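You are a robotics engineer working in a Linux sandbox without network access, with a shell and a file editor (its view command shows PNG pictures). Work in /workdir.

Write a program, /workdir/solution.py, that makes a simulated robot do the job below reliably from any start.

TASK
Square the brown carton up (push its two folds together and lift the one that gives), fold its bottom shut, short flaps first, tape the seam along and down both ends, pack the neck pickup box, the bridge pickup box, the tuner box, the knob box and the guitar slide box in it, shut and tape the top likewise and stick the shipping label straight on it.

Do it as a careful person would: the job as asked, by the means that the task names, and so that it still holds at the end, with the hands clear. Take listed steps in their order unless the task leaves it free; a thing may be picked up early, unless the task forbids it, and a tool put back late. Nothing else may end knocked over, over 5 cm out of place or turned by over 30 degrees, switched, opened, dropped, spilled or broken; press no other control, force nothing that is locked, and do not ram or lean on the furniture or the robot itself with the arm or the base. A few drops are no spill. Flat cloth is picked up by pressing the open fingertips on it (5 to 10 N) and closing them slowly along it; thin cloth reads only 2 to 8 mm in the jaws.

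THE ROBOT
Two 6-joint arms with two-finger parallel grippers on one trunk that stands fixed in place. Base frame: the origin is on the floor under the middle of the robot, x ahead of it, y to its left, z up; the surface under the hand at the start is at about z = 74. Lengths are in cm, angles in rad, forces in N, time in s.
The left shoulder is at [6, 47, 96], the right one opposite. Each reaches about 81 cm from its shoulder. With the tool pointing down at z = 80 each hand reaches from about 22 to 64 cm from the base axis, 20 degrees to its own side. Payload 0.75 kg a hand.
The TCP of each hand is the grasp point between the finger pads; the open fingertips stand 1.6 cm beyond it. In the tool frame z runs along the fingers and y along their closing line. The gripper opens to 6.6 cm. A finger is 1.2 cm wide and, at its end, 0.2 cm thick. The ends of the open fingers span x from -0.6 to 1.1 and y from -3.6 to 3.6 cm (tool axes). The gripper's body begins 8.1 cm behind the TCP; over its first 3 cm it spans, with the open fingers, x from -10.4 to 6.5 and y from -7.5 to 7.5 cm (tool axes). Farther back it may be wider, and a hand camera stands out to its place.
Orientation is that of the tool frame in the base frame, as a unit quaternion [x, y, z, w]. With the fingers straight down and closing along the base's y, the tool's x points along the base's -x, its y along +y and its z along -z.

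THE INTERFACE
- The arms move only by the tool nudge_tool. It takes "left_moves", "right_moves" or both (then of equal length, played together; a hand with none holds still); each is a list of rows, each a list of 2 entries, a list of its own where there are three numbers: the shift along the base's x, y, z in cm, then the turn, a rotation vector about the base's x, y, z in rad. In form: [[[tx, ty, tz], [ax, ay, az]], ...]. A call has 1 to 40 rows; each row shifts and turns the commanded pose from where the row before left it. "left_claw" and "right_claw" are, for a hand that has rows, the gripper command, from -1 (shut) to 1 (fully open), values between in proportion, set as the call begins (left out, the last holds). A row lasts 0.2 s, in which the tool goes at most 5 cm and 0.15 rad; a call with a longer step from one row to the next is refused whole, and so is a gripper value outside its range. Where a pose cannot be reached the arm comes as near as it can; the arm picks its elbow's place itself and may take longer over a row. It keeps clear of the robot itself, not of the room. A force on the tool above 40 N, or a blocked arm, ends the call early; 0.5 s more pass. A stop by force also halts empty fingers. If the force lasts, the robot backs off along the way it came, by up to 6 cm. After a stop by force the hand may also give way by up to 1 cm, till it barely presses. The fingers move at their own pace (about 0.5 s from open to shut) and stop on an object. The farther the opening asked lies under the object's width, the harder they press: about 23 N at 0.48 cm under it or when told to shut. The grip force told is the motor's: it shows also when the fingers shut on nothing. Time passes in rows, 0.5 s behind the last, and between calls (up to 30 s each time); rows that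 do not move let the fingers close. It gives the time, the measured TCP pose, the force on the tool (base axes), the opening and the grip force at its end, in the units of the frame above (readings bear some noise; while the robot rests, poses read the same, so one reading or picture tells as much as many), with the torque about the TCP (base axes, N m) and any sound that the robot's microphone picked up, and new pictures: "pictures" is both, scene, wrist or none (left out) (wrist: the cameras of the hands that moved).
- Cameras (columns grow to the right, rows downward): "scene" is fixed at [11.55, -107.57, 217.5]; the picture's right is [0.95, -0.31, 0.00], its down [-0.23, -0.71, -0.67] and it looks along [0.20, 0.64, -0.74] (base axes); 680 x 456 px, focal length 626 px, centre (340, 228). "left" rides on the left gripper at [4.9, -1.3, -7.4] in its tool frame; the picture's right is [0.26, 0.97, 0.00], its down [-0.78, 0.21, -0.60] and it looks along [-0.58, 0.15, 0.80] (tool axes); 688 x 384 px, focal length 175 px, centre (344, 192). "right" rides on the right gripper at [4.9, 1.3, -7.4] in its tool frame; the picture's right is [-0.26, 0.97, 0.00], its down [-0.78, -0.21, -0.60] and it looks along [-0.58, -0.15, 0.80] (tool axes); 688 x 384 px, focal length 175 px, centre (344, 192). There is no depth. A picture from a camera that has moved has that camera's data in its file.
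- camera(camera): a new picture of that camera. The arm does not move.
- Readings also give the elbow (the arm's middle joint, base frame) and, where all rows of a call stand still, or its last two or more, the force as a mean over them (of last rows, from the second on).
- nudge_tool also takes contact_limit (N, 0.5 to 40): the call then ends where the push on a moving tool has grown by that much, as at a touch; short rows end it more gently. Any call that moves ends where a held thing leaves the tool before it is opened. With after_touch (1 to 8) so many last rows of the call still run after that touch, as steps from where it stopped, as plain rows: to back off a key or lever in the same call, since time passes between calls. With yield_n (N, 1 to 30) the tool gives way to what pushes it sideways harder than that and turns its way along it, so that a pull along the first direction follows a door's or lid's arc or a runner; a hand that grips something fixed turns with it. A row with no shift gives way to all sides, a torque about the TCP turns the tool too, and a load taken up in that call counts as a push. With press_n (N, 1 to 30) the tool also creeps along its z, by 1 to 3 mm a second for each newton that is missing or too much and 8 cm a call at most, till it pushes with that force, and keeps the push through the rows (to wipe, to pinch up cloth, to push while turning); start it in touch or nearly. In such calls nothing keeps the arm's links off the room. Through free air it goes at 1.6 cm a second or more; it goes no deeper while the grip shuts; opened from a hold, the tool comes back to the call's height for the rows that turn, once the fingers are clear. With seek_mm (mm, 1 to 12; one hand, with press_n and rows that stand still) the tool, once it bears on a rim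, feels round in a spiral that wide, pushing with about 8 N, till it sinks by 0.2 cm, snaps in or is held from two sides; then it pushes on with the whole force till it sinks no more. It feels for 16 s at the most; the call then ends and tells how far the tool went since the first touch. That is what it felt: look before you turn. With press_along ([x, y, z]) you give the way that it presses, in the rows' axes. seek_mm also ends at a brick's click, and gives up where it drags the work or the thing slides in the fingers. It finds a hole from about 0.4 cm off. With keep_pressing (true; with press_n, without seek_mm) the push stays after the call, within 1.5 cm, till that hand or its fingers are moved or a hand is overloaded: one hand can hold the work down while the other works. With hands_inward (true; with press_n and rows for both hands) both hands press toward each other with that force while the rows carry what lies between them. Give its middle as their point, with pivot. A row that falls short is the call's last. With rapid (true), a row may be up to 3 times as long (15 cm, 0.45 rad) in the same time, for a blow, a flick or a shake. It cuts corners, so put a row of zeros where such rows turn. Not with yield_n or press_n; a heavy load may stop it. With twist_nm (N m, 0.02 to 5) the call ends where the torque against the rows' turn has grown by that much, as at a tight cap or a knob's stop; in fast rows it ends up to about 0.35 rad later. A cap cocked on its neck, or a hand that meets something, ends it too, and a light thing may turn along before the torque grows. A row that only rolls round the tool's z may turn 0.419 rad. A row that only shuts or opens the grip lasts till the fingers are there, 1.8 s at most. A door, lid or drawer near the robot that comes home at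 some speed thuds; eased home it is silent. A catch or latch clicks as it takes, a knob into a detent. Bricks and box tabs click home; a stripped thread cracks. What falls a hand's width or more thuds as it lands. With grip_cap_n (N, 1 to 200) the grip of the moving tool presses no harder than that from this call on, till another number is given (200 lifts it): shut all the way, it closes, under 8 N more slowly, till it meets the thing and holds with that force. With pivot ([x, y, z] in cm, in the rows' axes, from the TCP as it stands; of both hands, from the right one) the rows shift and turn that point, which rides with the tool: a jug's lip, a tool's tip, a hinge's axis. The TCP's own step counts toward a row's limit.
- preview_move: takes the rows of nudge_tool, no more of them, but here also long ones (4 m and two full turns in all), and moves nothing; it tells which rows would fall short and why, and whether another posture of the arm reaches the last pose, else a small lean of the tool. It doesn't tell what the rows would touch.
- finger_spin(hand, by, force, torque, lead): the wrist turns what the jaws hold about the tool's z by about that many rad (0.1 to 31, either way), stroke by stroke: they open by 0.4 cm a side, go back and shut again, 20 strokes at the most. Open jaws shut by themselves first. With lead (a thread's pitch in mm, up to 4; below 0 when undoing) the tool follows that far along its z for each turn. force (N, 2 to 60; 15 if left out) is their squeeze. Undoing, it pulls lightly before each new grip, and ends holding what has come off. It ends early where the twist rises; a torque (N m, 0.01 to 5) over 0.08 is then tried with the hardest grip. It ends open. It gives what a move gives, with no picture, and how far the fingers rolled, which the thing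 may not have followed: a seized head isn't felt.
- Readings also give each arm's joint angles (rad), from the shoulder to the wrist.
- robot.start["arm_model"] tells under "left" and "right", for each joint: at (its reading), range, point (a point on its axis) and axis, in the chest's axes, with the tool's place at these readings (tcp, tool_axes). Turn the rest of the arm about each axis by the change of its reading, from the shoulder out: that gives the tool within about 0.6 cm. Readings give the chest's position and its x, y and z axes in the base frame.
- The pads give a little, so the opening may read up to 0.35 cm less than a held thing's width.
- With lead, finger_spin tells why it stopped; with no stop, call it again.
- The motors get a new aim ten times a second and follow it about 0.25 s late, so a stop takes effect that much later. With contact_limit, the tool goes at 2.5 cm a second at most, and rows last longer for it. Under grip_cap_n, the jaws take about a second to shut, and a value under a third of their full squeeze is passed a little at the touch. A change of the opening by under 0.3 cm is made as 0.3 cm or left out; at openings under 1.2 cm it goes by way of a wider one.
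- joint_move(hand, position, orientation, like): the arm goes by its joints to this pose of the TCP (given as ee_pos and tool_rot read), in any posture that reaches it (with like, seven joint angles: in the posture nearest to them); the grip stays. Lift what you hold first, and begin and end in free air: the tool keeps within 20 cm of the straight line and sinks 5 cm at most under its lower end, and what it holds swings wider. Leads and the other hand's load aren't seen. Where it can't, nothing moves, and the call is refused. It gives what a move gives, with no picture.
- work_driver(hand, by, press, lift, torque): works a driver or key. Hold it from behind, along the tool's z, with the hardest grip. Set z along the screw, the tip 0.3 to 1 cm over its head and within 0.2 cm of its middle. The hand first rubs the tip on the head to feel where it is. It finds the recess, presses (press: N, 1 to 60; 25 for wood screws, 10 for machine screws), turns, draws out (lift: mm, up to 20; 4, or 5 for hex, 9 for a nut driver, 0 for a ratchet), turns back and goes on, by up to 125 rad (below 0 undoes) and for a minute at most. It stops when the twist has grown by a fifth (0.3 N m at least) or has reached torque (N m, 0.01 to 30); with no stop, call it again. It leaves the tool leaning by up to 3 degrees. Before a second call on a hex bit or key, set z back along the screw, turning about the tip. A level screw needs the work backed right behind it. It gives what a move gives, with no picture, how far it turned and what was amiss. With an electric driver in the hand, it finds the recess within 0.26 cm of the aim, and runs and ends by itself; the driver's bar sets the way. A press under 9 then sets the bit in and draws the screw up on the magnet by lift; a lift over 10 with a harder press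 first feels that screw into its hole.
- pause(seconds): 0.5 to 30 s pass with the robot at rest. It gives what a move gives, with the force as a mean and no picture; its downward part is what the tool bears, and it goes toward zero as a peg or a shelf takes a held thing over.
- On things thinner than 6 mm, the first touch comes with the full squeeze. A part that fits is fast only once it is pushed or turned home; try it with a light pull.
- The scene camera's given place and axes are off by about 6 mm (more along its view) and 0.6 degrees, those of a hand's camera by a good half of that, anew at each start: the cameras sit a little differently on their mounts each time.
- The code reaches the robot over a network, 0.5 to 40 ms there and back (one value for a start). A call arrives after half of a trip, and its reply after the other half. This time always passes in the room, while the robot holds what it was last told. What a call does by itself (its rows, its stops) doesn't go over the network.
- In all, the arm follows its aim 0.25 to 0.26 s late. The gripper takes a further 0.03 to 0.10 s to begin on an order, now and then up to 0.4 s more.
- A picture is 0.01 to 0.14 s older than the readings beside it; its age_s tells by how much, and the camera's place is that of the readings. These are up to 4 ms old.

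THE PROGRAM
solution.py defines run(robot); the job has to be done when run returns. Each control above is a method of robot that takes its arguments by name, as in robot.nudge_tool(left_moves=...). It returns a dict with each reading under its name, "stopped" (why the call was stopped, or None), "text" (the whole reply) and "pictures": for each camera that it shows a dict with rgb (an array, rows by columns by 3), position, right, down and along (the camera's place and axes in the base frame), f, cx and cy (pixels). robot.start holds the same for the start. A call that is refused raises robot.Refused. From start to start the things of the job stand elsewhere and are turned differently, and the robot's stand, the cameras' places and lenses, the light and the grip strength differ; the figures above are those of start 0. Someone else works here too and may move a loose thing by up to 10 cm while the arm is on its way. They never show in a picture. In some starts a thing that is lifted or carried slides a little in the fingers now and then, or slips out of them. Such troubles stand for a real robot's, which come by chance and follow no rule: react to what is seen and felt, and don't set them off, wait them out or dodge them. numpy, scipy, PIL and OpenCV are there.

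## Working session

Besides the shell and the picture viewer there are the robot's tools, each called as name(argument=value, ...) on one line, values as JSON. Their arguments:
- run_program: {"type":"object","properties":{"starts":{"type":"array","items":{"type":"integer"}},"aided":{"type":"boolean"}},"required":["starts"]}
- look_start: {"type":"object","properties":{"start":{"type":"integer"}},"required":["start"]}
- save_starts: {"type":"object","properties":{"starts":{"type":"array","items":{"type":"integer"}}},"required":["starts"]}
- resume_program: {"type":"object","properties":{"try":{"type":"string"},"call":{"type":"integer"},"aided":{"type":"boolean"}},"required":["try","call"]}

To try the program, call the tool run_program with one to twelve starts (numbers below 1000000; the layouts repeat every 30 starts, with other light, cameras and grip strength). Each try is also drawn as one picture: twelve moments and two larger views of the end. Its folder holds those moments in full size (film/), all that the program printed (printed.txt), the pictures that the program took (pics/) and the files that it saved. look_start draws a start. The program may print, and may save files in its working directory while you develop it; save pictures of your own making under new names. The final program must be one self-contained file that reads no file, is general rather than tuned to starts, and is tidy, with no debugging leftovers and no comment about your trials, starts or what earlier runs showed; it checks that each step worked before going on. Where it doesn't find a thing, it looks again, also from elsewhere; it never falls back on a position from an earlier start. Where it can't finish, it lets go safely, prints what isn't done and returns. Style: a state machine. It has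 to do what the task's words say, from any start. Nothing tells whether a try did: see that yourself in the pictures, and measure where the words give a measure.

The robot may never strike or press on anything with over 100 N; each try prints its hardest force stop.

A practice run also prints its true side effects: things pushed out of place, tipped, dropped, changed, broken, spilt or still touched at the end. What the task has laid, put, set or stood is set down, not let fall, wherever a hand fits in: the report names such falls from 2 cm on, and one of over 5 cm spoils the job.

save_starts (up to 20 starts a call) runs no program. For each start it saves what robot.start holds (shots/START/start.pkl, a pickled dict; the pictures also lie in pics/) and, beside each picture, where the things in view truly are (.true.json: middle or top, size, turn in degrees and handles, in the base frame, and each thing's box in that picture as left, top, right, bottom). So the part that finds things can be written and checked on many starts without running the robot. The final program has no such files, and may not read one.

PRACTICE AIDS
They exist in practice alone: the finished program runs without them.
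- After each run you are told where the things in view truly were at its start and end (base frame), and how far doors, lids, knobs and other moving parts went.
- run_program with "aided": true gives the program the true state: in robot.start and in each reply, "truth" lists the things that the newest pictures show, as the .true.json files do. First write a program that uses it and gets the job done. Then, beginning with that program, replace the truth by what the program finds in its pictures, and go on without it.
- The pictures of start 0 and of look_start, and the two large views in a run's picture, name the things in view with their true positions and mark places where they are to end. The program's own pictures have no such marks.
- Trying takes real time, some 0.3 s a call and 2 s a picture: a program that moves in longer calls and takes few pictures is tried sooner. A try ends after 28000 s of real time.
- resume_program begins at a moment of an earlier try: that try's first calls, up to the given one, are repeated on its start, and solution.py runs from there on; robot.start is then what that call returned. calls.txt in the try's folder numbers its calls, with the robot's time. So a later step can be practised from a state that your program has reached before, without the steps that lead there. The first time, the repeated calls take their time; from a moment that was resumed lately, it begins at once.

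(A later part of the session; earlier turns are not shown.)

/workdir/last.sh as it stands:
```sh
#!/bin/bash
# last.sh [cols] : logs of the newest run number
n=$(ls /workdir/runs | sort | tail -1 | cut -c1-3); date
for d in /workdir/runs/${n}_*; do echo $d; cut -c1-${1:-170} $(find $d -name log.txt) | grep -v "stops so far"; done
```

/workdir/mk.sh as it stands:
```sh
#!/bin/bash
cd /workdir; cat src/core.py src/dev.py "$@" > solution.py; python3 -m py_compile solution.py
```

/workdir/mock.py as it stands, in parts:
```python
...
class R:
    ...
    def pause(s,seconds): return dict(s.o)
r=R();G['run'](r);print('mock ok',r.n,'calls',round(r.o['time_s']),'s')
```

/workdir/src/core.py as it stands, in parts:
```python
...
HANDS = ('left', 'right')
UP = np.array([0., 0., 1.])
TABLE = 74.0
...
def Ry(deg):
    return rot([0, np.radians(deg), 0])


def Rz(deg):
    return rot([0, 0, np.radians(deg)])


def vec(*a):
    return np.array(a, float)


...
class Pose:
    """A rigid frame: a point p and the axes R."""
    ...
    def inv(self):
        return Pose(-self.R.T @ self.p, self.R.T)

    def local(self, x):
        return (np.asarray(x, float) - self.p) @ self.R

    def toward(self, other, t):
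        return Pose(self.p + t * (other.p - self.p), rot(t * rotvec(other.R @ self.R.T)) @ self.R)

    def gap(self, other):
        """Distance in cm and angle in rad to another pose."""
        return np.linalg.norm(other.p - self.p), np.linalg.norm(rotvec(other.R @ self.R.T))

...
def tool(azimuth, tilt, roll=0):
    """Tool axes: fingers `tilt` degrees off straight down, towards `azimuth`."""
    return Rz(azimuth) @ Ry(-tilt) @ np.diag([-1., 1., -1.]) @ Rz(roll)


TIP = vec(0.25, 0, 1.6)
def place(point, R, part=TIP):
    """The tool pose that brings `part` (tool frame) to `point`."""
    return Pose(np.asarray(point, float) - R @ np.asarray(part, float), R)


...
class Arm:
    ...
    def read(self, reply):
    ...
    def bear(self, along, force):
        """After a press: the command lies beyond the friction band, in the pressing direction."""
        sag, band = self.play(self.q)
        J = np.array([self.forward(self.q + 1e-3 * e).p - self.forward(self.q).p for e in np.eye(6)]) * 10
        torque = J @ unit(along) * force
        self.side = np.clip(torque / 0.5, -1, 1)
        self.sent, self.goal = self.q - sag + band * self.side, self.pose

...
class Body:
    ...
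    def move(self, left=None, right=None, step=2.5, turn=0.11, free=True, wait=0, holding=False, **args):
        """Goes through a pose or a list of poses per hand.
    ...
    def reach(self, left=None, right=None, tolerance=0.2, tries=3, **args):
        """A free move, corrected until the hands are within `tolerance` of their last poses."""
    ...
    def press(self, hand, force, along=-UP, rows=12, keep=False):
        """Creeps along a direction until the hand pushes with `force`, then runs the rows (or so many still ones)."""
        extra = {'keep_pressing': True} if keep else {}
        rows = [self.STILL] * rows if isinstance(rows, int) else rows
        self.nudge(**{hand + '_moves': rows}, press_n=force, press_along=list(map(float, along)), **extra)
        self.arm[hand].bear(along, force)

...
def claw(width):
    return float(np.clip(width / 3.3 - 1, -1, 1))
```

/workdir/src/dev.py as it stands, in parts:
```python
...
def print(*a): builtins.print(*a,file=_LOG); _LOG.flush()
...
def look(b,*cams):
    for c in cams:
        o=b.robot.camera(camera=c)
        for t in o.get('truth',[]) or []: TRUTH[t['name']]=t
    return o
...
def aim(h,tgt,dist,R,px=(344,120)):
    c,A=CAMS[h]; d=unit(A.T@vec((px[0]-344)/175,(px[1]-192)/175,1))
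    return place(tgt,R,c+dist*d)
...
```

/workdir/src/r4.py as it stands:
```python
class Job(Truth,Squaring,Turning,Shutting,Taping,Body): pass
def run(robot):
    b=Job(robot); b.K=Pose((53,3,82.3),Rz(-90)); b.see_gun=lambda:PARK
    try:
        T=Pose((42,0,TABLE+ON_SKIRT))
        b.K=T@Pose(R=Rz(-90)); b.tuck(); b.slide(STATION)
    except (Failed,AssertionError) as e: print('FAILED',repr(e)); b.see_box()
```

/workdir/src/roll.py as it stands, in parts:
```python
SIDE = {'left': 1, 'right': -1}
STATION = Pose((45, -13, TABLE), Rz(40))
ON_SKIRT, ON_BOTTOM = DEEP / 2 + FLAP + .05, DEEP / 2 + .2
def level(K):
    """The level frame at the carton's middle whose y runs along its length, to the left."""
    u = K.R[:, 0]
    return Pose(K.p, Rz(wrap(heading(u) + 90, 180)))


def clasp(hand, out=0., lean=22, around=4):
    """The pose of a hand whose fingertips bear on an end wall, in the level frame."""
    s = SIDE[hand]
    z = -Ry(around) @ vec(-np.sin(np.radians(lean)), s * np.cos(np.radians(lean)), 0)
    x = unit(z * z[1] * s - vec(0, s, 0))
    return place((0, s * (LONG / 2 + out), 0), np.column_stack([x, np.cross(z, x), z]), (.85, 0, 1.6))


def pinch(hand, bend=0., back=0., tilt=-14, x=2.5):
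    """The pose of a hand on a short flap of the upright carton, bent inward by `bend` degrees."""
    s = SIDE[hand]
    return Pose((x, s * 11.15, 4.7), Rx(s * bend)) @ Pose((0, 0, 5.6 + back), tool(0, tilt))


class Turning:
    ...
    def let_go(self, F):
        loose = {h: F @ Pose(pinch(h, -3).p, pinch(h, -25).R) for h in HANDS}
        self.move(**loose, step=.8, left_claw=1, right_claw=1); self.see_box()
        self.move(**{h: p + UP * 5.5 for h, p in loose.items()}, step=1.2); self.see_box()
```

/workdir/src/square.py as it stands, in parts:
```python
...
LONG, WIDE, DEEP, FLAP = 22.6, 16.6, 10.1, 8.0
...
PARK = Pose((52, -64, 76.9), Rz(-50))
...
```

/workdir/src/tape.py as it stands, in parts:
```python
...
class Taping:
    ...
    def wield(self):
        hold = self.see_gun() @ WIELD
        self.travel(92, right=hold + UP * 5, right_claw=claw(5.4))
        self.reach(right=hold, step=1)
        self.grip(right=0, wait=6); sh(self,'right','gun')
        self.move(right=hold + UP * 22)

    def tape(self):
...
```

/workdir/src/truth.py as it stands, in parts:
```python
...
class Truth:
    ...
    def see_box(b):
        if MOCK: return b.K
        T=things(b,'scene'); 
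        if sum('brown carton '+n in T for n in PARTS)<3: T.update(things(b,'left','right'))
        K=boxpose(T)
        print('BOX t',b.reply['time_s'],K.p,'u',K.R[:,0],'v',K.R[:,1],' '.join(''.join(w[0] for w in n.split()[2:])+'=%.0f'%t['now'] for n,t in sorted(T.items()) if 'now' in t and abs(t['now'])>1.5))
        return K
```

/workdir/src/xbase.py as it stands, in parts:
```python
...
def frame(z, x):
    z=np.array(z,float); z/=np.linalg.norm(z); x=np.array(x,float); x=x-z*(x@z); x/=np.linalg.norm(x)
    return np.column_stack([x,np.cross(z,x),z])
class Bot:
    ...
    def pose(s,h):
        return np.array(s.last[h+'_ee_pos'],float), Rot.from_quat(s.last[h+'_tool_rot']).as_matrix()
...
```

```bash
cd /workdir; cat > src/shut.py <<'E'


ROLL = {'left': 0, 'right': 0}


def prod(hand, y, z, x=0., lean=0., gap=0., tilt=48):
    """A hand over its end of the carton, with its farther fingertip at (x, y, z)."""
    s = SIDE[hand]
    return place((x, s * y, z) - Ry(lean) @ vec(gap / 2, 0, 0), Ry(lean) @ tool(-90 * s, tilt, ROLL[hand]))


def astride(hand, angle, y=7.5, r=2.2):
    """A hand astride the end of the near long flap, which is folded by `angle`."""
    s = SIDE[hand]
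    return Pose((-8.15, s * y, 5.05), Ry(angle)) @ place((0, 0, r), tool(-90 * s, 52, ROLL[hand]))


def atop(hand, angle, r=6., off=.5, y=1.5):
    """A hand whose fingertips lie on a long flap (the left on the near one), which is folded by `angle`."""
    x, _, z = vec(-8.15, 0, 5.05) + Ry(angle) @ vec(-off, 0, r)
    return prod(hand, y, z, SIDE[hand] * x)


class Shutting:
    def st(b, tag, F):
        print(tag, *['%s %s %s %.0f w%.1f' % (h[0], F.local(b.arm[h].pose(TIP)), b.arm[h].force.round(), np.degrees(b.arm[h].pose.gap(b.arm[h].goal)[1]), b.arm[h].width) for h in HANDS]); b.see_box()

    def tuck(self):
        F = level(self.see_box())
        both = lambda pose, *steps: {h: [F @ pose(h, *a) for a in steps] for h in HANDS}
        jaws = lambda width: dict(left_claw=claw(width), right_claw=claw(width))
        fork = lambda h, y, z, lean=0, gap=4: prod(h, y, z, -6.2, lean, gap)
        self.move(**{h: [self.arm[h].goal + vec(0, SIDE[h] * 4, 0), F @ fork(h, 16, 14), F @ fork(h, 14, 10)] for h in HANDS}, **jaws(4))
        self.reach(**both(fork, (13.3, 10)))
        self.move(**both(fork, (6.3, 9.3), (6.5, 7), (7, 3.4)), step=.8, free=False); self.st('down', F)
        self.move(**both(fork, (7, 3.4, 15, 2.6), (7, 3.6, 32, 2.6)), turn=.06, free=False, **jaws(2.6)); self.st(30, F)
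        self.move(**both(astride, (40,)), step=.5, turn=.05, free=False, wait=2, **jaws(0)); self.st(40, F)
        self.move(**both(astride, (52,)), step=.5, turn=.06, free=False); self.st(52, F)
        self.move(**both(astride, (64,)), step=.5, turn=.06, free=False, wait=10); self.st(64, F)
        self.move(**both(astride, (35,), (30, 15)), step=.9, **jaws(3)); self.st('out', F)
        F = level(self.see_box())
        self.move(**{h: [F @ prod(h, 16, 15, -11.5 * SIDE[h]), F @ atop(h, 0, 7, 3.5, 8), F @ atop(h, 0, 6.8, 2.5)] for h in HANDS}, **jaws(0)); self.st('over', F)
        self.move(**both(atop, (0, 6.8), (15, 6.8), (35, 6.7)), step=.6, free=False); self.st(35, F)
        self.move(**both(atop, (50, 6.4), (65, 6.1)), step=.6, free=False); self.st(65, F)
        self.move(**both(atop, (80, 5.9), (97, 5.7)), step=.6, free=False); self.st(90, F)

    def slide(self, to):
        F = level(self.see_box())
        end = to + UP * (F.p[2] - TABLE)
        grips = {h: F.inv() @ self.arm[h].goal for h in HANDS}
        self.move(**{h: [F.toward(end, t) @ grips[h] for t in np.linspace(0, 1, 6)] for h in HANDS}, step=.5, turn=.04, free=False, press_n=5, press_along=[0, 0, -1]); self.st('slid', end)
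        for h in HANDS: self.arm[h].bear(-UP, 5)
E
./mk.sh src/square.py src/truth.py src/roll.py src/shut.py src/tape.py src/r4.py; LQ="[-0.73,0.2,1.5,0.1,1.2,-0.7]" RQ="[0.73,0.2,1.5,-0.1,1.2,0.7]" python3 mock.py 7
```

```text
mock ok 16 calls 41 s
```

resume_program(try="076_start7", call=70, aided=true)

```text
start 7: the program ran to its end; ended at 156 s after 30 calls; force stops 0; side effects: ship carton back bottom is still touched; ship carton front bottom is still touched; ship carton does not stay where it was left; picture: runs/079_start7/film.png
truly, at the start (base frame, cm): neck pickup box middle [34.3, 33.8, 75.8], turned -113.0 degrees; brown carton inside top [44.3, 14.0, 82.3], turned -90.0 degrees; bridge pickup box middle [49.5, 39.4, 75.8], turned 130.0 degrees; tuner box middle [37.9, 51.3, 75.7], turned 65.0 degrees; knob box middle [52.6, 52.6, 75.3], turned -135.0 degrees; guitar slide box middle [56.0, -43.1, 75.5], turned 74.0 degrees; shipping label middle [59.3, 38.0, 81.5], turned -90.0 degrees; brown carton back bottom flap middle [39.7, -2.0, 75.1], turned to 0.0 degrees (shut 90.0, open 0.0); brown carton right bottom flap middle [40.1, -5.0, 74.5], turned to -0.0 degrees (shut 90.0, open 0.0); brown carton front bottom flap middle [39.7, 14.0, 74.2], turned to 0.0 degrees (shut 90.0, open 0.0); brown carton left bottom flap middle [40.1, 17.0, 74.8], turned to 0.0 degrees (shut 90.0, open 0.0); brown carton back wall middle [48.8, -2.0, 75.1], turned to 178.0 degrees (shut 90.0, open 0.0); brown carton right wall middle [48.8, -5.0, 74.5], turned to 2.0 degrees (shut 90.0, open 0.0); brown carton left wall middle [48.8, 17.0, 74.8], turned to 2.0 degrees (shut 90.0, open 0.0); brown carton back top flap middle [57.9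, -2.0, 75.1], turned to 0.0 degrees (shut 90.0, open 0.0); brown carton right top flap middle [57.5, -5.0, 74.5], turned to -0.0 degrees (shut 90.0, open 0.0)
truly, at the end (base frame, cm): brown carton middle [35.9, -6.8, 88.0], turned -90.0 degrees; neck pickup box middle [34.3, 33.8, 75.8], turned -113.0 degrees; brown carton inside top [44.1, -7.2, 92.2], turned -90.0 degrees; bridge pickup box middle [49.5, 39.4, 75.8], turned 130.0 degrees; tuner box middle [37.9, 51.3, 75.7], turned 65.0 degrees; knob box middle [52.6, 52.6, 75.3], turned -135.0 degrees; guitar slide box middle [56.0, -43.1, 75.5], turned 74.0 degrees; shipping label middle [59.3, 38.0, 81.5], turned -90.0 degrees; brown carton right bottom flap middle [44.0, -14.0, 91.9], turned to 90.0 degrees (shut 90.0, open 0.0); brown carton front bottom flap middle [40.0, -7.3, 93.7], turned to 79.5 degrees (shut 90.0, open 0.0); brown carton back bottom flap middle [48.3, -6.6, 92.8], turned to 90.3 degrees (shut 90.0, open 0.0); brown carton right wall middle [44.1, -17.6, 86.9], turned to 92.3 degrees (shut 90.0, open 0.0); brown carton back wall middle [52.2, -6.1, 87.7], turned to 87.7 degrees (shut 90.0, open 0.0); brown carton left bottom flap middle [44.3, 0.2, 93.1], turned to 90.0 degrees (shut 90.0, open 0.0); brown carton right top flap middle [43.8, -16.8, 78.2], turned to 1.2 degrees (shut 90.0, open 0.0); brown carton back top flap middle [50.8, -5.4, 78.8], turned to 17.1 degrees (shut 90.0, open 0.0)
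truly, parts that move: brown carton back bottom flap turns from 90 (shut) to 0 (open) degrees: 0 at the start, 0 to 90.3 on the way, 90.3 at the end; brown carton right bottom flap turns from 90 (shut) to 0 (open) degrees: -0 at the start, -8.5 to 107.7 on the way, 90 at the end; brown carton front bottom flap turns from 90 (shut) to 0 (open) degrees: 0 at the start, 0 to 79.5 on the way, 79.5 at the end; brown carton left bottom flap turns from 90 (shut) to 0 (open) degrees: 0 at the start, -8.5 to 109.5 on the way, 90 at the end; brown carton back wall turns from 90 (shut) to 0 (open) degrees: 178 at the start, 87.7 to 178 on the way, 87.7 at the end; brown carton right wall turns from 90 (shut) to 0 (open) degrees: 2 at the start, 2 to 92.3 on the way, 92.3 at the end; brown carton left wall turns from 90 (shut) to 0 (open) degrees: 2 at the start, 2 to 91.5 on the way, 90 at the end; brown carton back top flap turns from 90 (shut) to 0 (open) degrees: 0 at the start, 0 to 17.1 on the way, 17.1 at the end
```

```bash
cd /workdir; ./last.sh 170
```

```text
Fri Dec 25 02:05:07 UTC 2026
/workdir/runs/079_start7
BOX t 115.4 [40.99 -0.09 87.12] u [ 0.01 -1.    0.  ] v [-0. -0. -1.] bw=88 lbf=-8 lw=92 rbf=-8 rw=92
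down l [-8.23  6.8   4.07] [ 1. -2.  7.] 1 w4.0 r [-7.98 -6.65  4.32] [2. 2. 7.] 1 w4.0
BOX t 126.8 [40.45  0.   87.14] u [ 0. -1.  0.] v [ 0. -0. -1.] ftf=4 lbf=110 lw=91 rbf=104 rw=91
30 l [-7.45  6.6   5.02] [-7.  2.  5.] 2 w2.6 r [-7.37 -6.61  4.95] [-7. -3.  3.] 1 w2.6
BOX t 129.3 [41.49 -0.06 87.14] u [ 0.01 -1.    0.  ] v [-0. -0. -1.] fbf=18 lbf=105 lw=91 rbf=105 rw=91
40 l [-7.38  6.61  7.31] [-6. -3.  2.] 2 w0.5 r [-7.05 -6.66  7.26] [-4.  4.  1.] 1 w0.5
BOX t 131.2 [40.96 -0.01 88.24] u [ 0.03 -1.   -0.  ] v [-0.14 -0.   -0.99] fbf=31 lbf=92 lw=90 rbf=94 rw=90
52 l [-6.91  6.63  7.38] [-5. -3.  5.] 3 w0.4 r [-6.56 -6.6   7.38] [-7.  2.  5.] 2 w0.4
BOX t 132.6 [41.29  0.   88.26] u [ 0.03 -1.   -0.  ] v [-0.15 -0.   -0.99] fbf=42 lbf=93 lw=90 rbf=93 rw=90
64 l [-6.32  6.61  8.2 ] [-5. -2. 21.] 6 w0.3 r [-5.99 -6.56  8.17] [-3.  4. 20.] 5 w0.2
BOX t 135.9 [41.41 -0.01 88.6 ] u [ 0.03 -1.   -0.  ] v [-0.19 -0.   -0.98] fbf=46 lbf=105 lw=90 rbf=108 rw=90
out l [-6.96 15.03  7.05] [ 8. -4. -4.] 0 w3.0 r [ -6.79 -14.89   7.19] [ 9.  4. -4.] 0 w3.0
BOX t 139.3 [41.85 -1.7  87.14] u [ 0.11 -0.99  0.  ] v [ 0.  0. -1.] fbf=19 lbf=82 lw=90 rbf=82 rw=90
BOX t 139.3 [41.85 -1.7  87.14] u [ 0.11 -0.99  0.  ] v [ 0.  0. -1.] fbf=19 lbf=82 lw=90 rbf=82 rw=90
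over l [-10.58   1.56  11.71] [-6.  7. -1.] 0 w0.0 r [10.41 -1.25 11.67] [-14.  -9.  -2.] 0 w0.0
BOX t 143.0 [41.86 -1.7  87.12] u [ 0.11 -0.99  0.  ] v [ 0.  0. -1.] bw=90 fbf=19 lbf=82 lw=90 rbf=82 rw=90
35 l [-6.37  0.63 11.67] [-13.   9.   6.] 2 w0.0 r [ 6.45 -3.17 11.4 ] [20.  8.  2.] 2 w0.0
BOX t 145.8 [41.87 -3.12 87.12] u [-0.06 -1.    0.  ] v [ 0. -0. -1.] bbf=20 bw=90 fbf=21 lbf=83 lw=90 rbf=82 rw=90
65 l [-5.24 -0.02 11.32] [-19.  15.  21.] 4 w0.0 r [ 6.06 -3.9  11.29] [21.  6. 15.] 6 w0.0
BOX t 147.5 [42.28 -3.6  87.12] u [-0.11 -0.99 -0.  ] v [ 0. -0. -1.] bbf=25 bw=90 fbf=26 lbf=84 lw=90 rbf=84 rw=90
90 l [-3.77  0.37  6.53] [-1. -2. 14.] 2 w0.0 r [ 2.65 -1.55  5.75] [2. 1. 8.] 1 w0.0
BOX t 149.2 [43.95 -3.8  87.01] u [-0.11 -0.99  0.  ] v [-0.  0. -1.] bbf=90 bw=90 fbf=69 ftf=-10 lbf=90 lw=90 rbf=90 rw=90
BOX t 149.2 [43.95 -3.8  87.01] u [-0.11 -0.99  0.  ] v [-0.  0. -1.] bbf=90 bw=90 fbf=69 ftf=-10 lbf=90 lw=90 rbf=90 rw=90
slid l [-5.07  2.56  6.93] [-6. 16.  6.] 1 w0.0 r [0.65 0.58 5.89] [-12.  -6.   9.] 2 w0.0
BOX t 156.0 [43.99 -6.43 87.87] u [ 0.02 -1.   -0.09] v [-0.03  0.09 -1.  ] bbf=90 btf=17 bw=88 fbf=80 lbf=90 rbf=90 rw=92
```

```bash
cd /workdir; grep -l "clasp(" src/*.py; grep -n "clasp" src/*.py | grep -v "def clasp" | cut -c1-260 | head -12; grep -n "clasp" runs/0[4-7]*/solution.py | grep -v "def clasp" | cut -c1-250 | tail -8
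```

```text
src/roll.py
src/roll_old.py
src/roll_station.py
runs/044_start7/solution.py:483:        both = lambda *frames, **k: {h: [f @ clasp(h, **k) for f in frames] for h in HANDS}
runs/044_start7/solution.py:484:        self.travel(97, **{h: F @ clasp(h, 3) for h in HANDS}, left_claw=claw(5), right_claw=claw(5))
runs/044_start7/solution.py:510:        R=clasp(h,0,lean,around).R@Rz(roll)
runs/045_start7/solution.py:483:        both = lambda *frames, **k: {h: [f @ clasp(h, **k) for f in frames] for h in HANDS}
runs/045_start7/solution.py:484:        self.travel(97, **{h: F @ clasp(h, 3) for h in HANDS}, left_claw=claw(3.6), right_claw=claw(3.6))
runs/046_start7/solution.py:484:        both = lambda *frames, out=-1.7: {h: [f @ (clasp(h, out) + spot) - give for f in frames] for h in HANDS}
runs/047_start7/solution.py:484:        both = lambda *frames, out=-1.7: {h: [f @ (clasp(h, out) + spot) - give for f in frames] for h in HANDS}
runs/048_start7/solution.py:484:        both = lambda *frames, out=-1.7: {h: [f @ (clasp(h, out) + spot) - give for f in frames] for h in HANDS}
```

```bash
cd /workdir; sed -n 478,505p runs/048_start7/solution.py | cut -c1-240; cut -c1-150 runs/048_start7/log.txt | head -24; cut -c1-150 runs/046_start7/log.txt | head -14
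```

```text
class Turning:
    def roll(self, to, height, spot):
        F = level(self.see_box())
        give = vec(1.3, 0, 0)
        both = lambda *frames, out=-1.7: {h: [f @ (clasp(h, out) + spot) - give for f in frames] for h in HANDS}
        self.travel(97, **{h: p[0] for h, p in both(F, out=3).items()}, left_claw=claw(3.6), right_claw=claw(3.6))
        self.reach(**both(F, out=1))
        self.move(**both(F), step=.6, free=False); sh(self,'left',F=F); sh(self,'right',F=F); self.see_box()
        high = TABLE + 17.5
        end = Pose((*to.p[:2], TABLE + height), to.R @ Ry(90))
        a, b = F + UP * (high - F.p[2]), end + UP * (high - end.p[2])
        self.move(**both(a), step=1.2, free=False); assert self.see_box().p[2] > high - 3
        self.move(**both(*[a.toward(b, t) for t in np.linspace(0, 1, 10)[1:]]), step=1.5, turn=.08, free=False); self.see_box()
        self.move(**both(end), step=.6, free=False); self.see_box()
        self.move(**both(end, out=3), step=.8); self.see_box()

    def fold_short(self):
        F = level(self.see_box())

        def arc(hand, a, r=5.8):
            s = SIDE[hand]
            R = tool(-90 * s, np.interp(a, (0, 90, 130), (35, 20, 14)), 180)
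            return F @ place(vec(0, s * 11.15, 4.7) + Rx(s * a) @ vec(0, s * .15, r), R)
        both = lambda angles: {h: [arc(h, a) for a in angles] for h in HANDS}
        self.travel(F.p[2] + 12, **{h: arc(h, -25) for h in HANDS}, left_claw=-1, right_claw=-1)
        self.move(**both(np.linspace(-25, 90, 9)), step=.7, free=False); self.see_box()
40 0 n [0.64 0.   0.77] z 75.64 moved 0.99 F [-12.1 -10.2  11.3] [-12.9  -1.1  11.1]
45 0 n [0.71 0.   0.71] z 75.67 moved 3.06 F [-4.4 -3.9 11.2] [-6.4 -2.9 11.6]
20 6 n [0.34 0.1  0.93] z 75.48 moved 0.87 F [-8.5 -9.2 12.8] [-13.2  -2.2   8.5]
20 12 n [0.34 0.2  0.92] z 75.50 moved 0.94 F [-9.4 -9.5 13. ] [-12.   -2.2   9.4]
20 20 n [0.34 0.32 0.88] z 75.50 moved 0.92 F [-7.  -8.3 12.9] [-12.8  -3.2   9. ]
20 -6 n [ 0.34 -0.1   0.93] z 75.48 moved 0.40 F [-3.7 -4.8 13.3] [-14.3  -3.    9.7]
20 -12 n [ 0.34 -0.2   0.92] z 75.50 moved 0.41 F [-1.2 -4.3 14. ] [-11.5  -1.3  11.5]
20 -20 n [ 0.34 -0.32  0.88] z 75.55 moved 0.62 F [-6.  -6.1 13.6] [-12.4  -1.9   9.7]
0 8 n [0.   0.14 0.99] z 75.31 moved 0.11 F [-1.4 -0.8 13.9] [-7.5  4.5 10.6]
0 16 n [0.   0.28 0.96] z 75.42 moved 0.10 F [-2.1 -1.4 12.6] [-4.8  6.  12.4]
0 25 n [0.   0.42 0.91] z 75.35 moved 0.28 F [-4.5 -1.8 13.1] [-4.8  8.3  8.6]
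0 35 n [0.   0.57 0.82] z 75.24 moved 0.42 F [-6.6 -9.8 10.8] [-5.3  8.5  9.1]
0 -10 n [ 0.   -0.17  0.98] z 75.30 moved 0.67 F [-2.6 -3.7 14.4] [-13.   -3.4   9.9]
0 -25 n [ 0.   -0.42  0.91] z 75.31 moved 1.14 F [-8.  -9.2 14.3] [-11.6  -2.7   9.2]
-10 0 n [-0.17  0.    0.98] z 75.33 moved 0.44 F [-1.7 -1.7 13.4] [-14.2  -4.6  11.6]
-20 0 n [-0.34  0.    0.94] z 75.45 moved 0.65 F [-5.7 -6.9 12.5] [-9.7  0.3 10.4]
-30 0 n [-0.5   0.    0.87] z 75.49 moved 0.80 F [-3.9 -6.3 11.3] [-13.6  -2.5  10.2]
BOX t 90.7 [53.19  3.19 82.38] u [-0.03 -1.    0.  ] v [ 1.   -0.03 -0.  ] bw=89 lw=91 rw=91
 l tip [-1.84 11.78  3.41] F [-7. 10.  4.] w 3.6
 r tip [ -1.48 -11.7    3.52] F [ -7. -10.   7.] w 3.58
BOX t 102.5 [54.73  3.26 82.38] u [-0.02 -1.    0.  ] v [ 1.   -0.02  0.  ] bw=89 lw=91 rw=91
BOX t 104.7 [54.77  3.06 91.1 ] u [-0.03 -1.    0.01] v [ 1.   -0.03 -0.  ] bw=89 lw=91 rw=91
BOX t 110.7 [46.88 -0.03 87.14] u [-0.4  -0.92 -0.  ] v [-0.  0. -1.] bw=63 ftf=2 lw=117 rbf=2 rw=117
BOX t 112.9 [46.85 -0.12 87.16] u [-0.4  -0.91  0.  ] v [ 0. -0. -1.] bw=61 lw=119 rw=119
BOX t 114.6 [46.17 -0.24 87.14] u [-0.43 -0.91 -0.  ] v [-0.  0. -1.] bw=75 lw=105 rw=105
BOX t 114.6 [46.17 -0.24 87.14] u [-0.43 -0.91 -0.  ] v [-0.  0. -1.] bw=75 lw=105 rw=105
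STOP stopped in row 25 (right hand): the force on the tool passed its limit at 40 N (the readin
FAILED Failed('stopped in row 25 (right hand): the force on the tool passed its limit at 40 N (the readings are from after the stop); the commanded po
 t 123.5 bw=45 fbf=-2 ftf=3 lbf=2 lw=135 rbf=5 rw=135 ([40.0, 4.4, 87.1], -155.0, 90)
```

```bash
cd /workdir; cat > src/shut.py <<'E'


def fork(hand, y, z, lean=0., gap=4., x=-6.1, tilt=42):
    """A hand astride the near long flap, its inner fingertip at (x, y, z) over a short flap."""
    s = SIDE[hand]
    return place((x, s * y, z), Ry(lean) @ tool(-90 * s, tilt), (.25, s * gap / 2, 1.6))


def on_long(side, angle, y, r=6., off=.5):
    """A point just outside the near (-1) or far (1) long flap when it is folded by `angle`."""
    return vec(side * 8.15, y, 5.05) + Ry(-side * angle) @ vec(side * off, 0, r)


def span(z):
    """The left hand with its open fingertips on either side of the seam."""
    return place((0, 5, z), tool(-90, 35))


class Shutting:
    def st(b, tag, F):
        print(tag, *['%s %s %s %.0f w%.1f' % (h[0], F.local(b.arm[h].pose(TIP)), b.arm[h].force.round(), np.degrees(b.arm[h].pose.gap(b.arm[h].goal)[1]), b.arm[h].width) for h in HANDS]); b.see_box()

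    def tuck(self):
        F = level(self.see_box())
        one = lambda h, *steps: [F @ fork(h, *a) for a in steps]
        both = lambda *steps: {h: one(h, *steps) for h in HANDS}
        jaws = lambda width: dict(left_claw=claw(width), right_claw=claw(width))
        self.move(**{h: [self.arm[h].goal + vec(0, SIDE[h] * 4, 0), F @ fork(h, 17, 14), F @ fork(h, 14.5, 10)] for h in HANDS}, **jaws(4))
        self.reach(**both((13.8, 10)))
        self.move(**both((8, 9.7), (7, 7), (7.3, 3.6)), step=.8, free=False); self.st('down', F)
        self.move(**both((7.3, 3.6, 15, 3), (7.3, 3.6, 28, 3)), turn=.06, free=False, **jaws(3)); self.st(30, F)
        self.move(**both((7.3, 3.9, 40, 1.4, -6.3), (7.3, 4.4, 52, 1.4, -6.3)), turn=.05, free=False, **jaws(1.4)); self.st(47, F)
        self.press('left', 12, keep=True, rows=5); self.st('anchor', F)
        self.move(right=one('right', (7.3, 5.8, 42, 3, -5.4), (10, 7, 42, 3, -4.6), (14.5, 8.5, 42, 3, -4.2)), step=.8, right_claw=claw(3)); self.st('out', F)
        F0, F = F, level(self.see_box()); one = lambda h, *steps: [F0 @ fork(h, *a) for a in steps]
        far = lambda a, off=.5, r=6.7: F @ place(on_long(1, a, 0, r, off), tool(75, 42))
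        self.move(right=[self.right.goal + vec(0, -3, 5), far(0, 3) + vec(-4, -13, 5), far(0, 3) + vec(0, -4, 5), far(0, 3)], right_claw=-1); self.st('far', F)
        self.move(right=[far(a) for a in (0, 15, 30)], step=.6, free=False); self.st(30, F)
        self.move(right=[far(a, r=6.4) for a in (45, 60)], step=.6, free=False); self.st(60, F)
        self.move(right=[far(a, r=6) for a in (78, 96)], step=.6, free=False); self.st(88, F)
        self.press('right', 14, keep=True, rows=6); self.st('pressed', F)
        self.move(left=one('left', (7.3, 6, 35, 4, -5.2), (7.3, 6.4, 22, 4, -4.8), (14.5, 8, 22, 4, -4.8)), step=.8, left_claw=claw(4)); self.st('left out', F)
        F = level(self.see_box())
        near = lambda a, off=.5, r=6.5: F @ place(on_long(-1, a, 5, r, off), tool(-90, 35))
        self.move(left=[near(0, 2) + vec(0, 11, 0), near(0, 2)], left_claw=-1); self.st('near', F)
        self.move(left=[near(a) for a in (10, 25, 45)], step=.6, free=False); self.st(45, F)
        self.move(left=[near(a, r=6) for a in (60, 78, 96)], step=.6, free=False); self.st(88, F)
        self.press('left', 14, rows=6); self.st('held', F)
        self.move(left=[near(70), near(45), near(45) + vec(0, 10, 3)], right=[far(70), far(45), far(45) + vec(0, -14, 3)]); self.st('free', F)

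    def hold_shut(self):
        F = level(self.see_box())
        self.move(left=[F @ (span(13) + (0, 10, 0)), F @ span(11.5)], left_claw=1)
        self.reach(left=F @ span(11))
        self.move(left=F @ span(5.3), step=.7, free=False); self.st('span', F)
        self.press('left', 16, keep=True, rows=6); self.st('held', F)


class Carrying:
    def shift(self, to):
        F = level(self.see_box())
        end = to + UP * (F.p[2] - TABLE)
        both = lambda *frames, out=-1.7: {h: [f @ clasp(h, out) for f in frames] for h in HANDS}
        self.move(**both(F + UP * 9, F, out=5), left_claw=claw(3.6), right_claw=claw(3.6))
        self.reach(**both(F, out=1.2))
        self.move(**both(F), step=.6, free=False); self.st('clasp', F)
        self.move(**both(*[F.toward(end, t) + UP * 1.8 for t in np.linspace(0, 1, 6)]), step=1, turn=.06, free=False); self.K = end @ Pose(R=Rz(-90)); self.st('over', end)
        self.move(**both(end), step=.5, free=False); self.st('down', end)
        self.move(**both(end, out=3), step=.8); self.st('loose', end)
        self.move(**both(end + UP * 12, out=4))
E
cat > src/r4.py <<'E'
class Job(Truth,Squaring,Turning,Shutting,Carrying,Taping,Body): pass
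def run(robot):
    b=Job(robot); b.K=Pose((53,3,82.3),Rz(-90)); b.see_gun=lambda:PARK
    try:
        T=Pose((42,0,TABLE+ON_SKIRT))
        b.K=T@Pose(R=Rz(-90)); b.tuck(); b.shift(STATION); b.hold_shut(); b.wield(); b.tape()
        b.move(left=[b.left.goal+UP*4,b.left.goal+vec(-4,14,6)]); F=level(b.see_box())
        b.move(left=F@aim('left',vec(0,11.3,3),17,tool(-100,25,0),px=(344,100))); look(b,'left','scene')
    except (Failed,AssertionError) as e: print('FAILED',repr(e)); b.see_box()
E
./mk.sh src/square.py src/truth.py src/roll.py src/shut.py src/tape.py src/r4.py; LQ="[-0.73,0.2,1.5,0.1,1.2,-0.7]" RQ="[0.73,0.2,1.5,-0.1,1.2,0.7]" python3 mock.py 7
```

```text
mock: arms both ['tuck:578', 'move:244'] 1.1
mock: arms both ['tuck:579', 'press:307'] 1.4
mock: arms both ['tuck:580', 'move:244'] 1.0
mock: limit left ['shift:598', 'move:244'] [40.57  6.09 89.12] [-0.82  0.61  2.13 -3.    1.16  1.46]
mock: limit left ['shift:599', 'move:244'] [37.7  -4.68 88.89] [-1.25  0.8   1.67 -4.02  1.08  2.  ]
mock: limit left ['shift:600', 'move:244'] [37.17 -3.99 88.84] [-1.25  0.79  1.7  -4.01  1.11  1.97]
mock: limit right ['shift:600', 'move:244'] [ 55.66 -25.19  87.43] [ 0.05  1.15  0.93  1.41  1.79 -0.48]
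mock: limit left ['shift:601', 'move:244'] [34.55 -0.66 90.53] [-1.29  0.66  1.89 -4.03  1.16  1.94]
mock: limit left ['hold_shut:584', 'move:244'] [34.33  0.41 98.74] [-1.27  0.39  1.97 -4.07  0.97  2.2 ]
mock: fast joint left ['hold_shut:584', 'move:244'] [ 34.88  -0.56 100.69] [-1.08  0.2   1.87 -4.62  0.14  3.8 ]
mock: limit left ['hold_shut:585', 'reach:260'] [ 40.82  -8.55 100.89] [-1.04  0.71  0.79 -6.18  1.03  6.09]
mock: limit left ['hold_shut:585', 'reach:266'] [41.84 -8.72 98.25] [-1.03  0.77  0.75 -6.18  1.03  6.1 ]
mock: limit left ['hold_shut:585', 'reach:266'] [ 40.84  -8.58 100.91] [-1.04  0.71  0.79 -6.18  1.02  6.09]
mock: limit left ['hold_shut:585', 'reach:266'] [41.85 -8.72 98.25] [-1.03  0.77  0.75 -6.18  1.03  6.1 ]
mock: limit left ['hold_shut:586', 'move:244'] [41.63 -8.47 99.01] [-1.03  0.74  0.8  -6.17  1.    6.09]
mock: limit left ['hold_shut:587', 'press:307'] [40.97 -8.64 95.22] [-1.04  0.72  0.96 -6.16  0.85  6.06]
mock: limit left ['tape:647', 'move:244'] [41.04 -8.81 99.71] [-1.04  0.69  0.89 -6.16  0.91  6.08]
mock: limit left ['tape:648', 'press:307'] [46.54 -3.39 95.4 ] [-0.65  0.79  1.03 -7.4   1.02  7.07]
mock: limit left ['move:244', 'nudge:223'] [46.61 -3.48 99.78] [-0.65  0.74  0.98 -7.37  1.05  7.02]
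mock: limit left ['move:244', 'nudge:223'] [ 42.     8.77 102.54] [-0.52  0.31  1.56 -7.33  1.06  7.2 ]
mock ok 77 calls 184 s
```

```bash
cd /workdir; python3 - <<'E'
s=open('src/roll.py').read()
a=s.index('def clasp'); b=s.index('def pinch')
s=s[:a]+'''def clasp(hand, out=0., z=2.):
    """The pose of a hand whose fingertips bear on an end wall, in the level frame."""
    s = SIDE[hand]
    return place((0, s * (LONG / 2 + out), z), tool(-90 * s, 55), (-.6, 0, 1.6))


'''+s[b:]
open('src/roll.py','w').write(s)
s=open('src/shut.py').read()
s=s.replace("on_long(1, a, 0, r, off), tool(75, 42)","on_long(1, a, -max(0, a - 45) / 40, r, off), tool(75, 46)").replace("on_long(-1, a, 5, r, off), tool(-90, 35)","on_long(-1, a, 5.5, r, off), tool(-90, 44)")
s=s.replace("left_claw=claw(3.6), right_claw=claw(3.6))","left_claw=1, right_claw=1)").replace("F + UP * 9, F, out=5","F + UP * 7, F, out=4").replace("end + UP * 12, out=4","end + UP * 9, out=4")
open('src/shut.py','w').write(s)
E
./mk.sh src/square.py src/truth.py src/roll.py src/shut.py src/tape.py src/r4.py; LQ="[-0.73,0.2,1.5,0.1,1.2,-0.7]" RQ="[0.73,0.2,1.5,-0.1,1.2,0.7]" python3 mock.py 7
```

```text
mock: limit left ['shift:596', 'move:244'] [38.14 -2.21 91.59] [-0.99  0.44  1.76 -3.4   0.02  3.4 ]
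mock: fast joint left ['shift:596', 'move:244'] [38.14 -2.21 91.59] [-0.99  0.44  1.76 -3.4   0.02  3.4 ]
mock: limit left ['shift:597', 'move:244'] [37.49 -4.53 90.69] [-1.08  0.5   1.68 -4.8   0.16  4.7 ]
mock ok 29 calls 61 s
```

```bash
cd /workdir; sed -i 's/tool(-90 \* s, 55), (-.6, 0, 1.6))/tool(-90 * s, 42), (-.6, 0, 1.6))/' src/roll.py; sed -i "s/^r=R();G\['run'\](r);/r=R();G['run'](r);os.system('grep FAILED log.txt');/" mock.py; ./mk.sh src/square.py src/truth.py src/roll.py src/shut.py src/tape.py src/r4.py; LQ="[-0.73,0.2,1.5,0.1,1.2,-0.7]" RQ="[0.73,0.2,1.5,-0.1,1.2,0.7]" python3 mock.py 7
```

```text
FAILED Failed('the right hand cannot reach [ 56. -26.  95.]')
mock ok 30 calls 63 s
```

```bash
cd /workdir; sed -i 's/tool(-90 \* s, 42), (-.6, 0, 1.6))/tool(-90 * s, 50 - 8 * s), (-.6, 0, 1.6))/' src/roll.py; ./mk.sh src/square.py src/truth.py src/roll.py src/shut.py src/tape.py src/r4.py; LQ="[-0.73,0.2,1.5,0.1,1.2,-0.7]" RQ="[0.73,0.2,1.5,-0.1,1.2,0.7]" python3 mock.py 7
```

```text
FAILED Failed('the right hand cannot reach [ 55. -25.  89.]')
mock ok 29 calls 61 s
```

```bash
cd /workdir; sed -i 's/tool(-90 \* s, 50 - 8 \* s), (-.6, 0, 1.6))/Ry(15 * s - 15) @ tool(-90 * s, 47 - 3 * s), (-.6, 0, 1.6))/' src/roll.py; ./mk.sh src/square.py src/truth.py src/roll.py src/shut.py src/tape.py src/r4.py; LQ="[-0.73,0.2,1.5,0.1,1.2,-0.7]" RQ="[0.73,0.2,1.5,-0.1,1.2,0.7]" python3 mock.py 7
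```

```text
mock ok 77 calls 175 s
```

resume_program(try="076_start7", call=70, aided=true)

```text
start 7: the program ran to its end; ended at 160 s after 36 calls; force stops 0; side effects: ship carton is still touched; ship carton front bottom is still touched; ship carton back is still touched; picture: runs/080_start7/film.png
truly, at the start (base frame, cm): neck pickup box middle [34.3, 33.8, 75.8], turned -113.0 degrees; brown carton inside top [44.3, 14.0, 82.3], turned -90.0 degrees; bridge pickup box middle [49.5, 39.4, 75.8], turned 130.0 degrees; tuner box middle [37.9, 51.3, 75.7], turned 65.0 degrees; knob box middle [52.6, 52.6, 75.3], turned -135.0 degrees; guitar slide box middle [56.0, -43.1, 75.5], turned 74.0 degrees; shipping label middle [59.3, 38.0, 81.5], turned -90.0 degrees; brown carton back bottom flap middle [39.7, -2.0, 75.1], turned to 0.0 degrees (shut 90.0, open 0.0); brown carton right bottom flap middle [40.1, -5.0, 74.5], turned to -0.0 degrees (shut 90.0, open 0.0); brown carton front bottom flap middle [39.7, 14.0, 74.2], turned to 0.0 degrees (shut 90.0, open 0.0); brown carton left bottom flap middle [40.1, 17.0, 74.8], turned to 0.0 degrees (shut 90.0, open 0.0); brown carton back wall middle [48.8, -2.0, 75.1], turned to 178.0 degrees (shut 90.0, open 0.0); brown carton right wall middle [48.8, -5.0, 74.5], turned to 2.0 degrees (shut 90.0, open 0.0); brown carton left wall middle [48.8, 17.0, 74.8], turned to 2.0 degrees (shut 90.0, open 0.0); brown carton back top flap middle [57.9, -2.0, 75.1], turned to 0.0 degrees (shut 90.0, open 0.0); brown carton right top flap middle [57.5, -5.0, 74.5], turned to -0.0 degrees (shut 90.0, open 0.0)
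truly, at the end (base frame, cm): brown carton middle [36.7, 4.2, 89.1], turned -114.0 degrees; neck pickup box middle [34.3, 33.8, 75.8], turned -113.0 degrees; brown carton inside top [42.9, 0.7, 95.1], turned -114.0 degrees; bridge pickup box middle [49.5, 39.4, 75.8], turned 130.0 degrees; tuner box middle [37.9, 51.3, 75.7], turned 65.0 degrees; knob box middle [52.6, 52.6, 75.3], turned -135.0 degrees; guitar slide box middle [56.0, -43.1, 75.5], turned 74.0 degrees; shipping label middle [59.3, 38.0, 81.5], turned -90.0 degrees; brown carton back wall middle [51.2, -2.5, 92.5], turned to 89.5 degrees (shut 90.0, open 0.0); brown carton left bottom flap middle [45.7, 7.2, 96.4], turned to 85.7 degrees (shut 90.0, open 0.0); brown carton front bottom flap middle [35.6, 3.6, 98.1], turned to 16.5 degrees (shut 90.0, open 0.0); brown carton left wall middle [48.5, 11.0, 92.0], turned to 90.5 degrees (shut 90.0, open 0.0); brown carton right wall middle [39.4, -9.3, 89.6], turned to 90.5 degrees (shut 90.0, open 0.0); brown carton right bottom flap middle [39.8, -5.7, 95.0], turned to 83.8 degrees (shut 90.0, open 0.0); brown carton back top flap middle [53.4, -2.5, 83.6], turned to -1.4 degrees (shut 90.0, open 0.0); brown carton back bottom flap middle [47.5, -1.8, 100.4], turned to 29.9 degrees (shut 90.0, open 0.0)
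truly, parts that move: brown carton back bottom flap turns from 90 (shut) to 0 (open) degrees: 0 at the start, 0 to 80 on the way, 29.9 at the end; brown carton right bottom flap turns from 90 (shut) to 0 (open) degrees: -0 at the start, -8.5 to 104.8 on the way, 83.8 at the end; brown carton front bottom flap turns from 90 (shut) to 0 (open) degrees: 0 at the start, 0 to 46.3 on the way, 16.5 at the end; brown carton left bottom flap turns from 90 (shut) to 0 (open) degrees: 0 at the start, -8.5 to 102.9 on the way, 85.7 at the end; brown carton back wall turns from 90 (shut) to 0 (open) degrees: 178 at the start, 88.3 to 178 on the way, 89.5 at the end; brown carton right wall turns from 90 (shut) to 0 (open) degrees: 2 at the start, 2 to 91.7 on the way, 90.5 at the end; brown carton left wall turns from 90 (shut) to 0 (open) degrees: 2 at the start, 2 to 91.7 on the way, 90.5 at the end; brown carton back top flap turns from 90 (shut) to 0 (open) degrees: 0 at the start, -5.3 to 0 on the way, -1.4 at the end
```

```bash
cd /workdir; ./last.sh 150
```

```text
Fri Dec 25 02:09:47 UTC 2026
/workdir/runs/080_start7
BOX t 115.4 [40.99 -0.09 87.12] u [ 0.01 -1.    0.  ] v [-0. -0. -1.] bw=88 lbf=-8 lw=92 rbf=-8 rw=92
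down l [-8.05  6.94  4.59] [ 1. -2.  8.] 1 w4.0 r [-7.86 -7.01  4.52] [2. 2. 8.] 2 w4.0
BOX t 126.3 [40.49  0.   87.14] u [ 0. -1.  0.] v [-0. -0. -1.] ftf=4 lbf=103 lw=91 rbf=103 rw=91
30 l [-7.58  6.9   5.25] [-5.  2.  4.] 2 w3.0 r [-7.51 -6.8   5.05] [-8. -3.  3.] 2 w3.0
BOX t 128.8 [41.27 -0.02 87.14] u [ 0. -1. -0.] v [-0.  0. -1.] fbf=14 lbf=103 lw=91 rbf=105 rw=91
STOP stopped in row 4 (left hand): the held thing left the tool; the commanded pose is now the 
47 l [-6.9   6.83  5.54] [-8.  5.  2.] 2 w1.3 r [-6.88 -6.79  5.59] [-8. -2.  3.] 1 w1.4
BOX t 132.2 [42.2  -0.15 87.14] u [ 0.01 -1.    0.  ] v [-0. -0. -1.] fbf=40 lbf=92 lw=90 rbf=91 rw=90
anchor l [-6.68  6.76  5.55] [-8.  6. 16.] 0 w1.4 r [-6.72 -6.83  5.67] [-4. -1.  3.] 1 w1.4
BOX t 134.3 [42.35 -0.15 87.1 ] u [ 0.01 -1.   -0.  ] v [-0. -0. -1.] fbf=41 lbf=92 lw=90 rbf=90 rw=90
out l [-6.82  6.1   5.48] [-2. -1. 15.] 2 w1.3 r [ -5.15 -14.38   9.63] [10.  4. -2.] 0 w3.0
BOX t 137.4 [42.56 -1.61 88.16] u [ 0.05 -0.99  0.1 ] v [ 0.   -0.1  -0.99] fbf=42 ftf=-3 lbf=96 lw=90 rbf=86 rw=90
BOX t 137.4 [42.56 -1.61 88.16] u [ 0.05 -0.99  0.1 ] v [ 0.   -0.1  -0.99] fbf=42 ftf=-3 lbf=96 lw=90 rbf=86 rw=90
far l [-8.06  7.98  4.44] [-2. -1. 14.] 1 w1.4 r [11.12  0.01 12.  ] [-5. -3.  1.] 0 w0.0
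BOX t 141.4 [42.61 -1.58 88.17] u [ 0.05 -0.99  0.1 ] v [ 0.   -0.1  -0.99] bw=90 fbf=41 ftf=-3 lbf=96 lw=90 rbf=86
30 l [-8.6   7.72  4.48] [-3. -2. 15.] 2 w1.4 r [ 6.47 -1.04 11.21] [15.  7.  4.] 1 w0.0
BOX t 144.1 [41.51 -2.24 88.09] u [-0.02 -1.    0.1 ] v [-0.  -0.1 -1. ] bbf=25 bw=90 fbf=41 lbf=96 lw=90 rbf=86 rw=90
60 l [-8.54  7.81  4.46] [-1. -3. 14.] 2 w1.4 r [ 3.69 -0.88  9.21] [12.  7.  3.] 1 w0.0
BOX t 145.9 [41.46 -2.17 88.13] u [-0.02 -0.99  0.1 ] v [-0.  -0.1 -1. ] bbf=50 bw=90 fbf=41 lbf=96 lw=90 rbf=87 rw=90
88 l [-8.69  7.58  4.47] [-4. -6. 13.] 2 w1.3 r [ 3.23 -1.6   6.61] [ 5. -0. 17.] 3 w0.0
BOX t 148.0 [41.02 -2.33 87.97] u [-0.04 -1.    0.08] v [ 0.   -0.08 -1.  ] bbf=79 bw=88 fbf=46 lbf=95 lw=92 rbf=89 rw=92
pressed l [-8.7   7.58  4.47] [-2. -5. 14.] 2 w1.3 r [ 3.25 -1.65  6.51] [ 4. -1. 16.] 0 w0.0
BOX t 149.7 [41.02 -2.34 87.97] u [-0.04 -1.    0.08] v [ 0.   -0.08 -1.  ] bbf=80 bw=88 fbf=46 lbf=95 lw=92 rbf=89 rw=92
left out l [-7.72 16.42  5.66] [ 8. -7. -7.] 0 w4.0 r [ 3.26 -1.89  4.77] [ 4. -0.  9.] 1 w0.0
BOX t 153.6 [39.63  3.88 87.39] u [-0.37 -0.93 -0.  ] v [-0.03  0.01 -1.  ] bbf=42 btf=-5 bw=91 fbf=12 lbf=85 lw=89 rbf=87 rw=89
BOX t 153.6 [39.63  3.88 87.39] u [-0.37 -0.93 -0.  ] v [-0.03  0.01 -1.  ] bbf=42 btf=-5 bw=91 fbf=12 lbf=85 lw=89 rbf=87 rw=89
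near l [-9.61  7.18 11.64] [-10.  16.  -1.] 0 w0.4 r [10.72 -5.91  3.62] [  4. -10.   4.] 3 w0.0
BOX t 156.2 [39.04  3.94 93.51] u [-0.33 -0.93 -0.16] v [ 0.21  0.09 -0.97] bbf=34 bw=91 fbf=19 lbf=84 lw=89 rbf=87 rw=89
45 l [-3.81  7.06  9.37] [-16.  24.  -2.] 1 w0.3 r [14.2  -7.56  3.43] [  6. -19.   4.] 5 w0.0
BOX t 159.1 [43.66  1.05 92.3 ] u [-0.41 -0.9  -0.13] v [ 0.28  0.01 -0.96] bw=90 fbf=20 lbf=86 lw=90 rbf=84 rw=90
STOP stopped in row 4 (right hand): the arm was blocked; the commanded pose is now the measured
FAILED Failed('stopped in row 4 (right hand): the arm was blocked; the commanded pose is now the measured one')
BOX t 160.3 [43.96  0.82 90.77] u [-0.4  -0.91 -0.11] v [ 0.23  0.01 -0.97] bbf=30 bw=90 fbf=16 lbf=86 lw=90 rbf=84 rw=90
```

```bash
cd /workdir; python3 - <<'E'
s=open('src/shut.py').read()
a=s.index('def fork'); b=s.index('def on_long')
s=s[:a]+'''def prod(hand, y, z):
    """A hand with its shut fingertips over the middle of a short flap."""
    s = SIDE[hand]
    return place((0, s * y, z), tool(-90 * s, 42))


def fork(y, z, lean=0., gap=4., x=-6.1):
    """The left hand astride the near long flap, its inner fingertip at (x, y, z) over the short flap."""
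    return place((x, y, z), Ry(lean) @ tool(-90, 42), (.25, gap / 2, 1.6))


'''+s[b:]
a=s.index('    def tuck'); b=s.index('    def hold_shut')
s=s[:a]+'''    def tuck(self):
        F = level(self.see_box())
        both = lambda *steps: {h: [F @ prod(h, *a) for a in steps] for h in HANDS}
        forks = lambda *steps: [F @ fork(*a) for a in steps]
        self.move(**{h: [self.arm[h].goal + vec(0, SIDE[h] * 4, 0), F @ prod(h, 17, 14), F @ prod(h, 14.5, 10)] for h in HANDS}, left_claw=-1, right_claw=-1)
        self.move(**both((13.5, 10), (7.5, 9.5), (6.3, 7), (6.8, 3.2)), step=.9, free=False); self.st('down', F)
        self.move(left=[F @ prod('left', 7.5, 9), F @ prod('left', 14, 9.5)], step=1.5); self.st('up', F)
        self.reach(left=forks((14, 9)), left_claw=claw(4))
        self.move(left=forks((7.3, 8.5), (7.3, 3.6)), step=.9, free=False); self.st('fork', F)
        self.move(left=forks((7.3, 3.6, 15, 3), (7.3, 3.6, 28, 3)), turn=.06, free=False, left_claw=claw(3)); self.st(30, F)
        self.move(left=forks((7.3, 3.9, 40, 1.4, -6.3), (7.3, 4.4, 54, 1.4, -6.3)), turn=.05, free=False, left_claw=claw(1.4)); self.st(47, F)
        self.press('left', 12, keep=True, rows=5); self.st('anchor', F)
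        self.move(right=[F @ prod('right', 7, 8), F @ prod('right', 12, 16)], step=1.5); self.st('out', F)
        F = level(self.see_box())
        far = lambda a, off=.5, r=7.: F @ place(on_long(1, a, -max(0, a - 45) / 40, r, off), tool(75, 46))
        self.move(right=[far(0, 3) + vec(-2, -9, 5), far(0, 3) + vec(0, -3, 4), far(0, 3)]); self.st('far', F)
        self.move(right=[far(a) for a in (0, 15, 30)], step=.6, free=False); self.st(30, F)
        self.move(right=[far(a) for a in (45, 60, 75, 92)], step=.6, free=False); self.st(90, F)
        self.move(right=[far(60), far(35, 1)], step=1.2); self.st('off', F)
        F = level(self.see_box())
        self.move(right=[far(a, r=6.3) for a in (45, 60, 75, 92)], step=.8, free=False); self.st(90, F)
        self.press('right', 14, keep=True, rows=6); self.st('pressed', F)
        out = self.left.pose + self.left.pose.R @ vec(0, 0, -.6) + UP * .4
        self.move(left=[out, out + F.R[:, 1] * 8], step=.8, left_claw=claw(3)); self.st('left out', F)
        F = level(self.see_box())
        near = lambda a, off=.5, r=6.8: F @ place(on_long(-1, a, 5.5, r, off), tool(-90, 44))
        self.move(left=[near(0, 2) + vec(0, 11, 0), near(0, 2)], left_claw=-1); self.st('near', F)
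        self.move(left=[near(a) for a in (10, 25, 45)], step=.6, free=False); self.st(45, F)
        self.move(left=[near(a, r=6.5) for a in (60, 78, 96)], step=.6, free=False); self.st(88, F)
        self.press('left', 14, rows=6); self.st('held', F)
        self.move(left=[near(70), near(40), near(40) + vec(0, 10, 3)], right=[far(70), far(40), far(40) + vec(0, -14, 3)]); self.st('free', F)

'''+s[b:]
open('src/shut.py','w').write(s)
E
./mk.sh src/square.py src/truth.py src/roll.py src/shut.py src/tape.py src/r4.py; LQ="[-0.73,0.2,1.5,0.1,1.2,-0.7]" RQ="[0.73,0.2,1.5,-0.1,1.2,0.7]" python3 mock.py 7
```

```text
mock ok 80 calls 185 s
```

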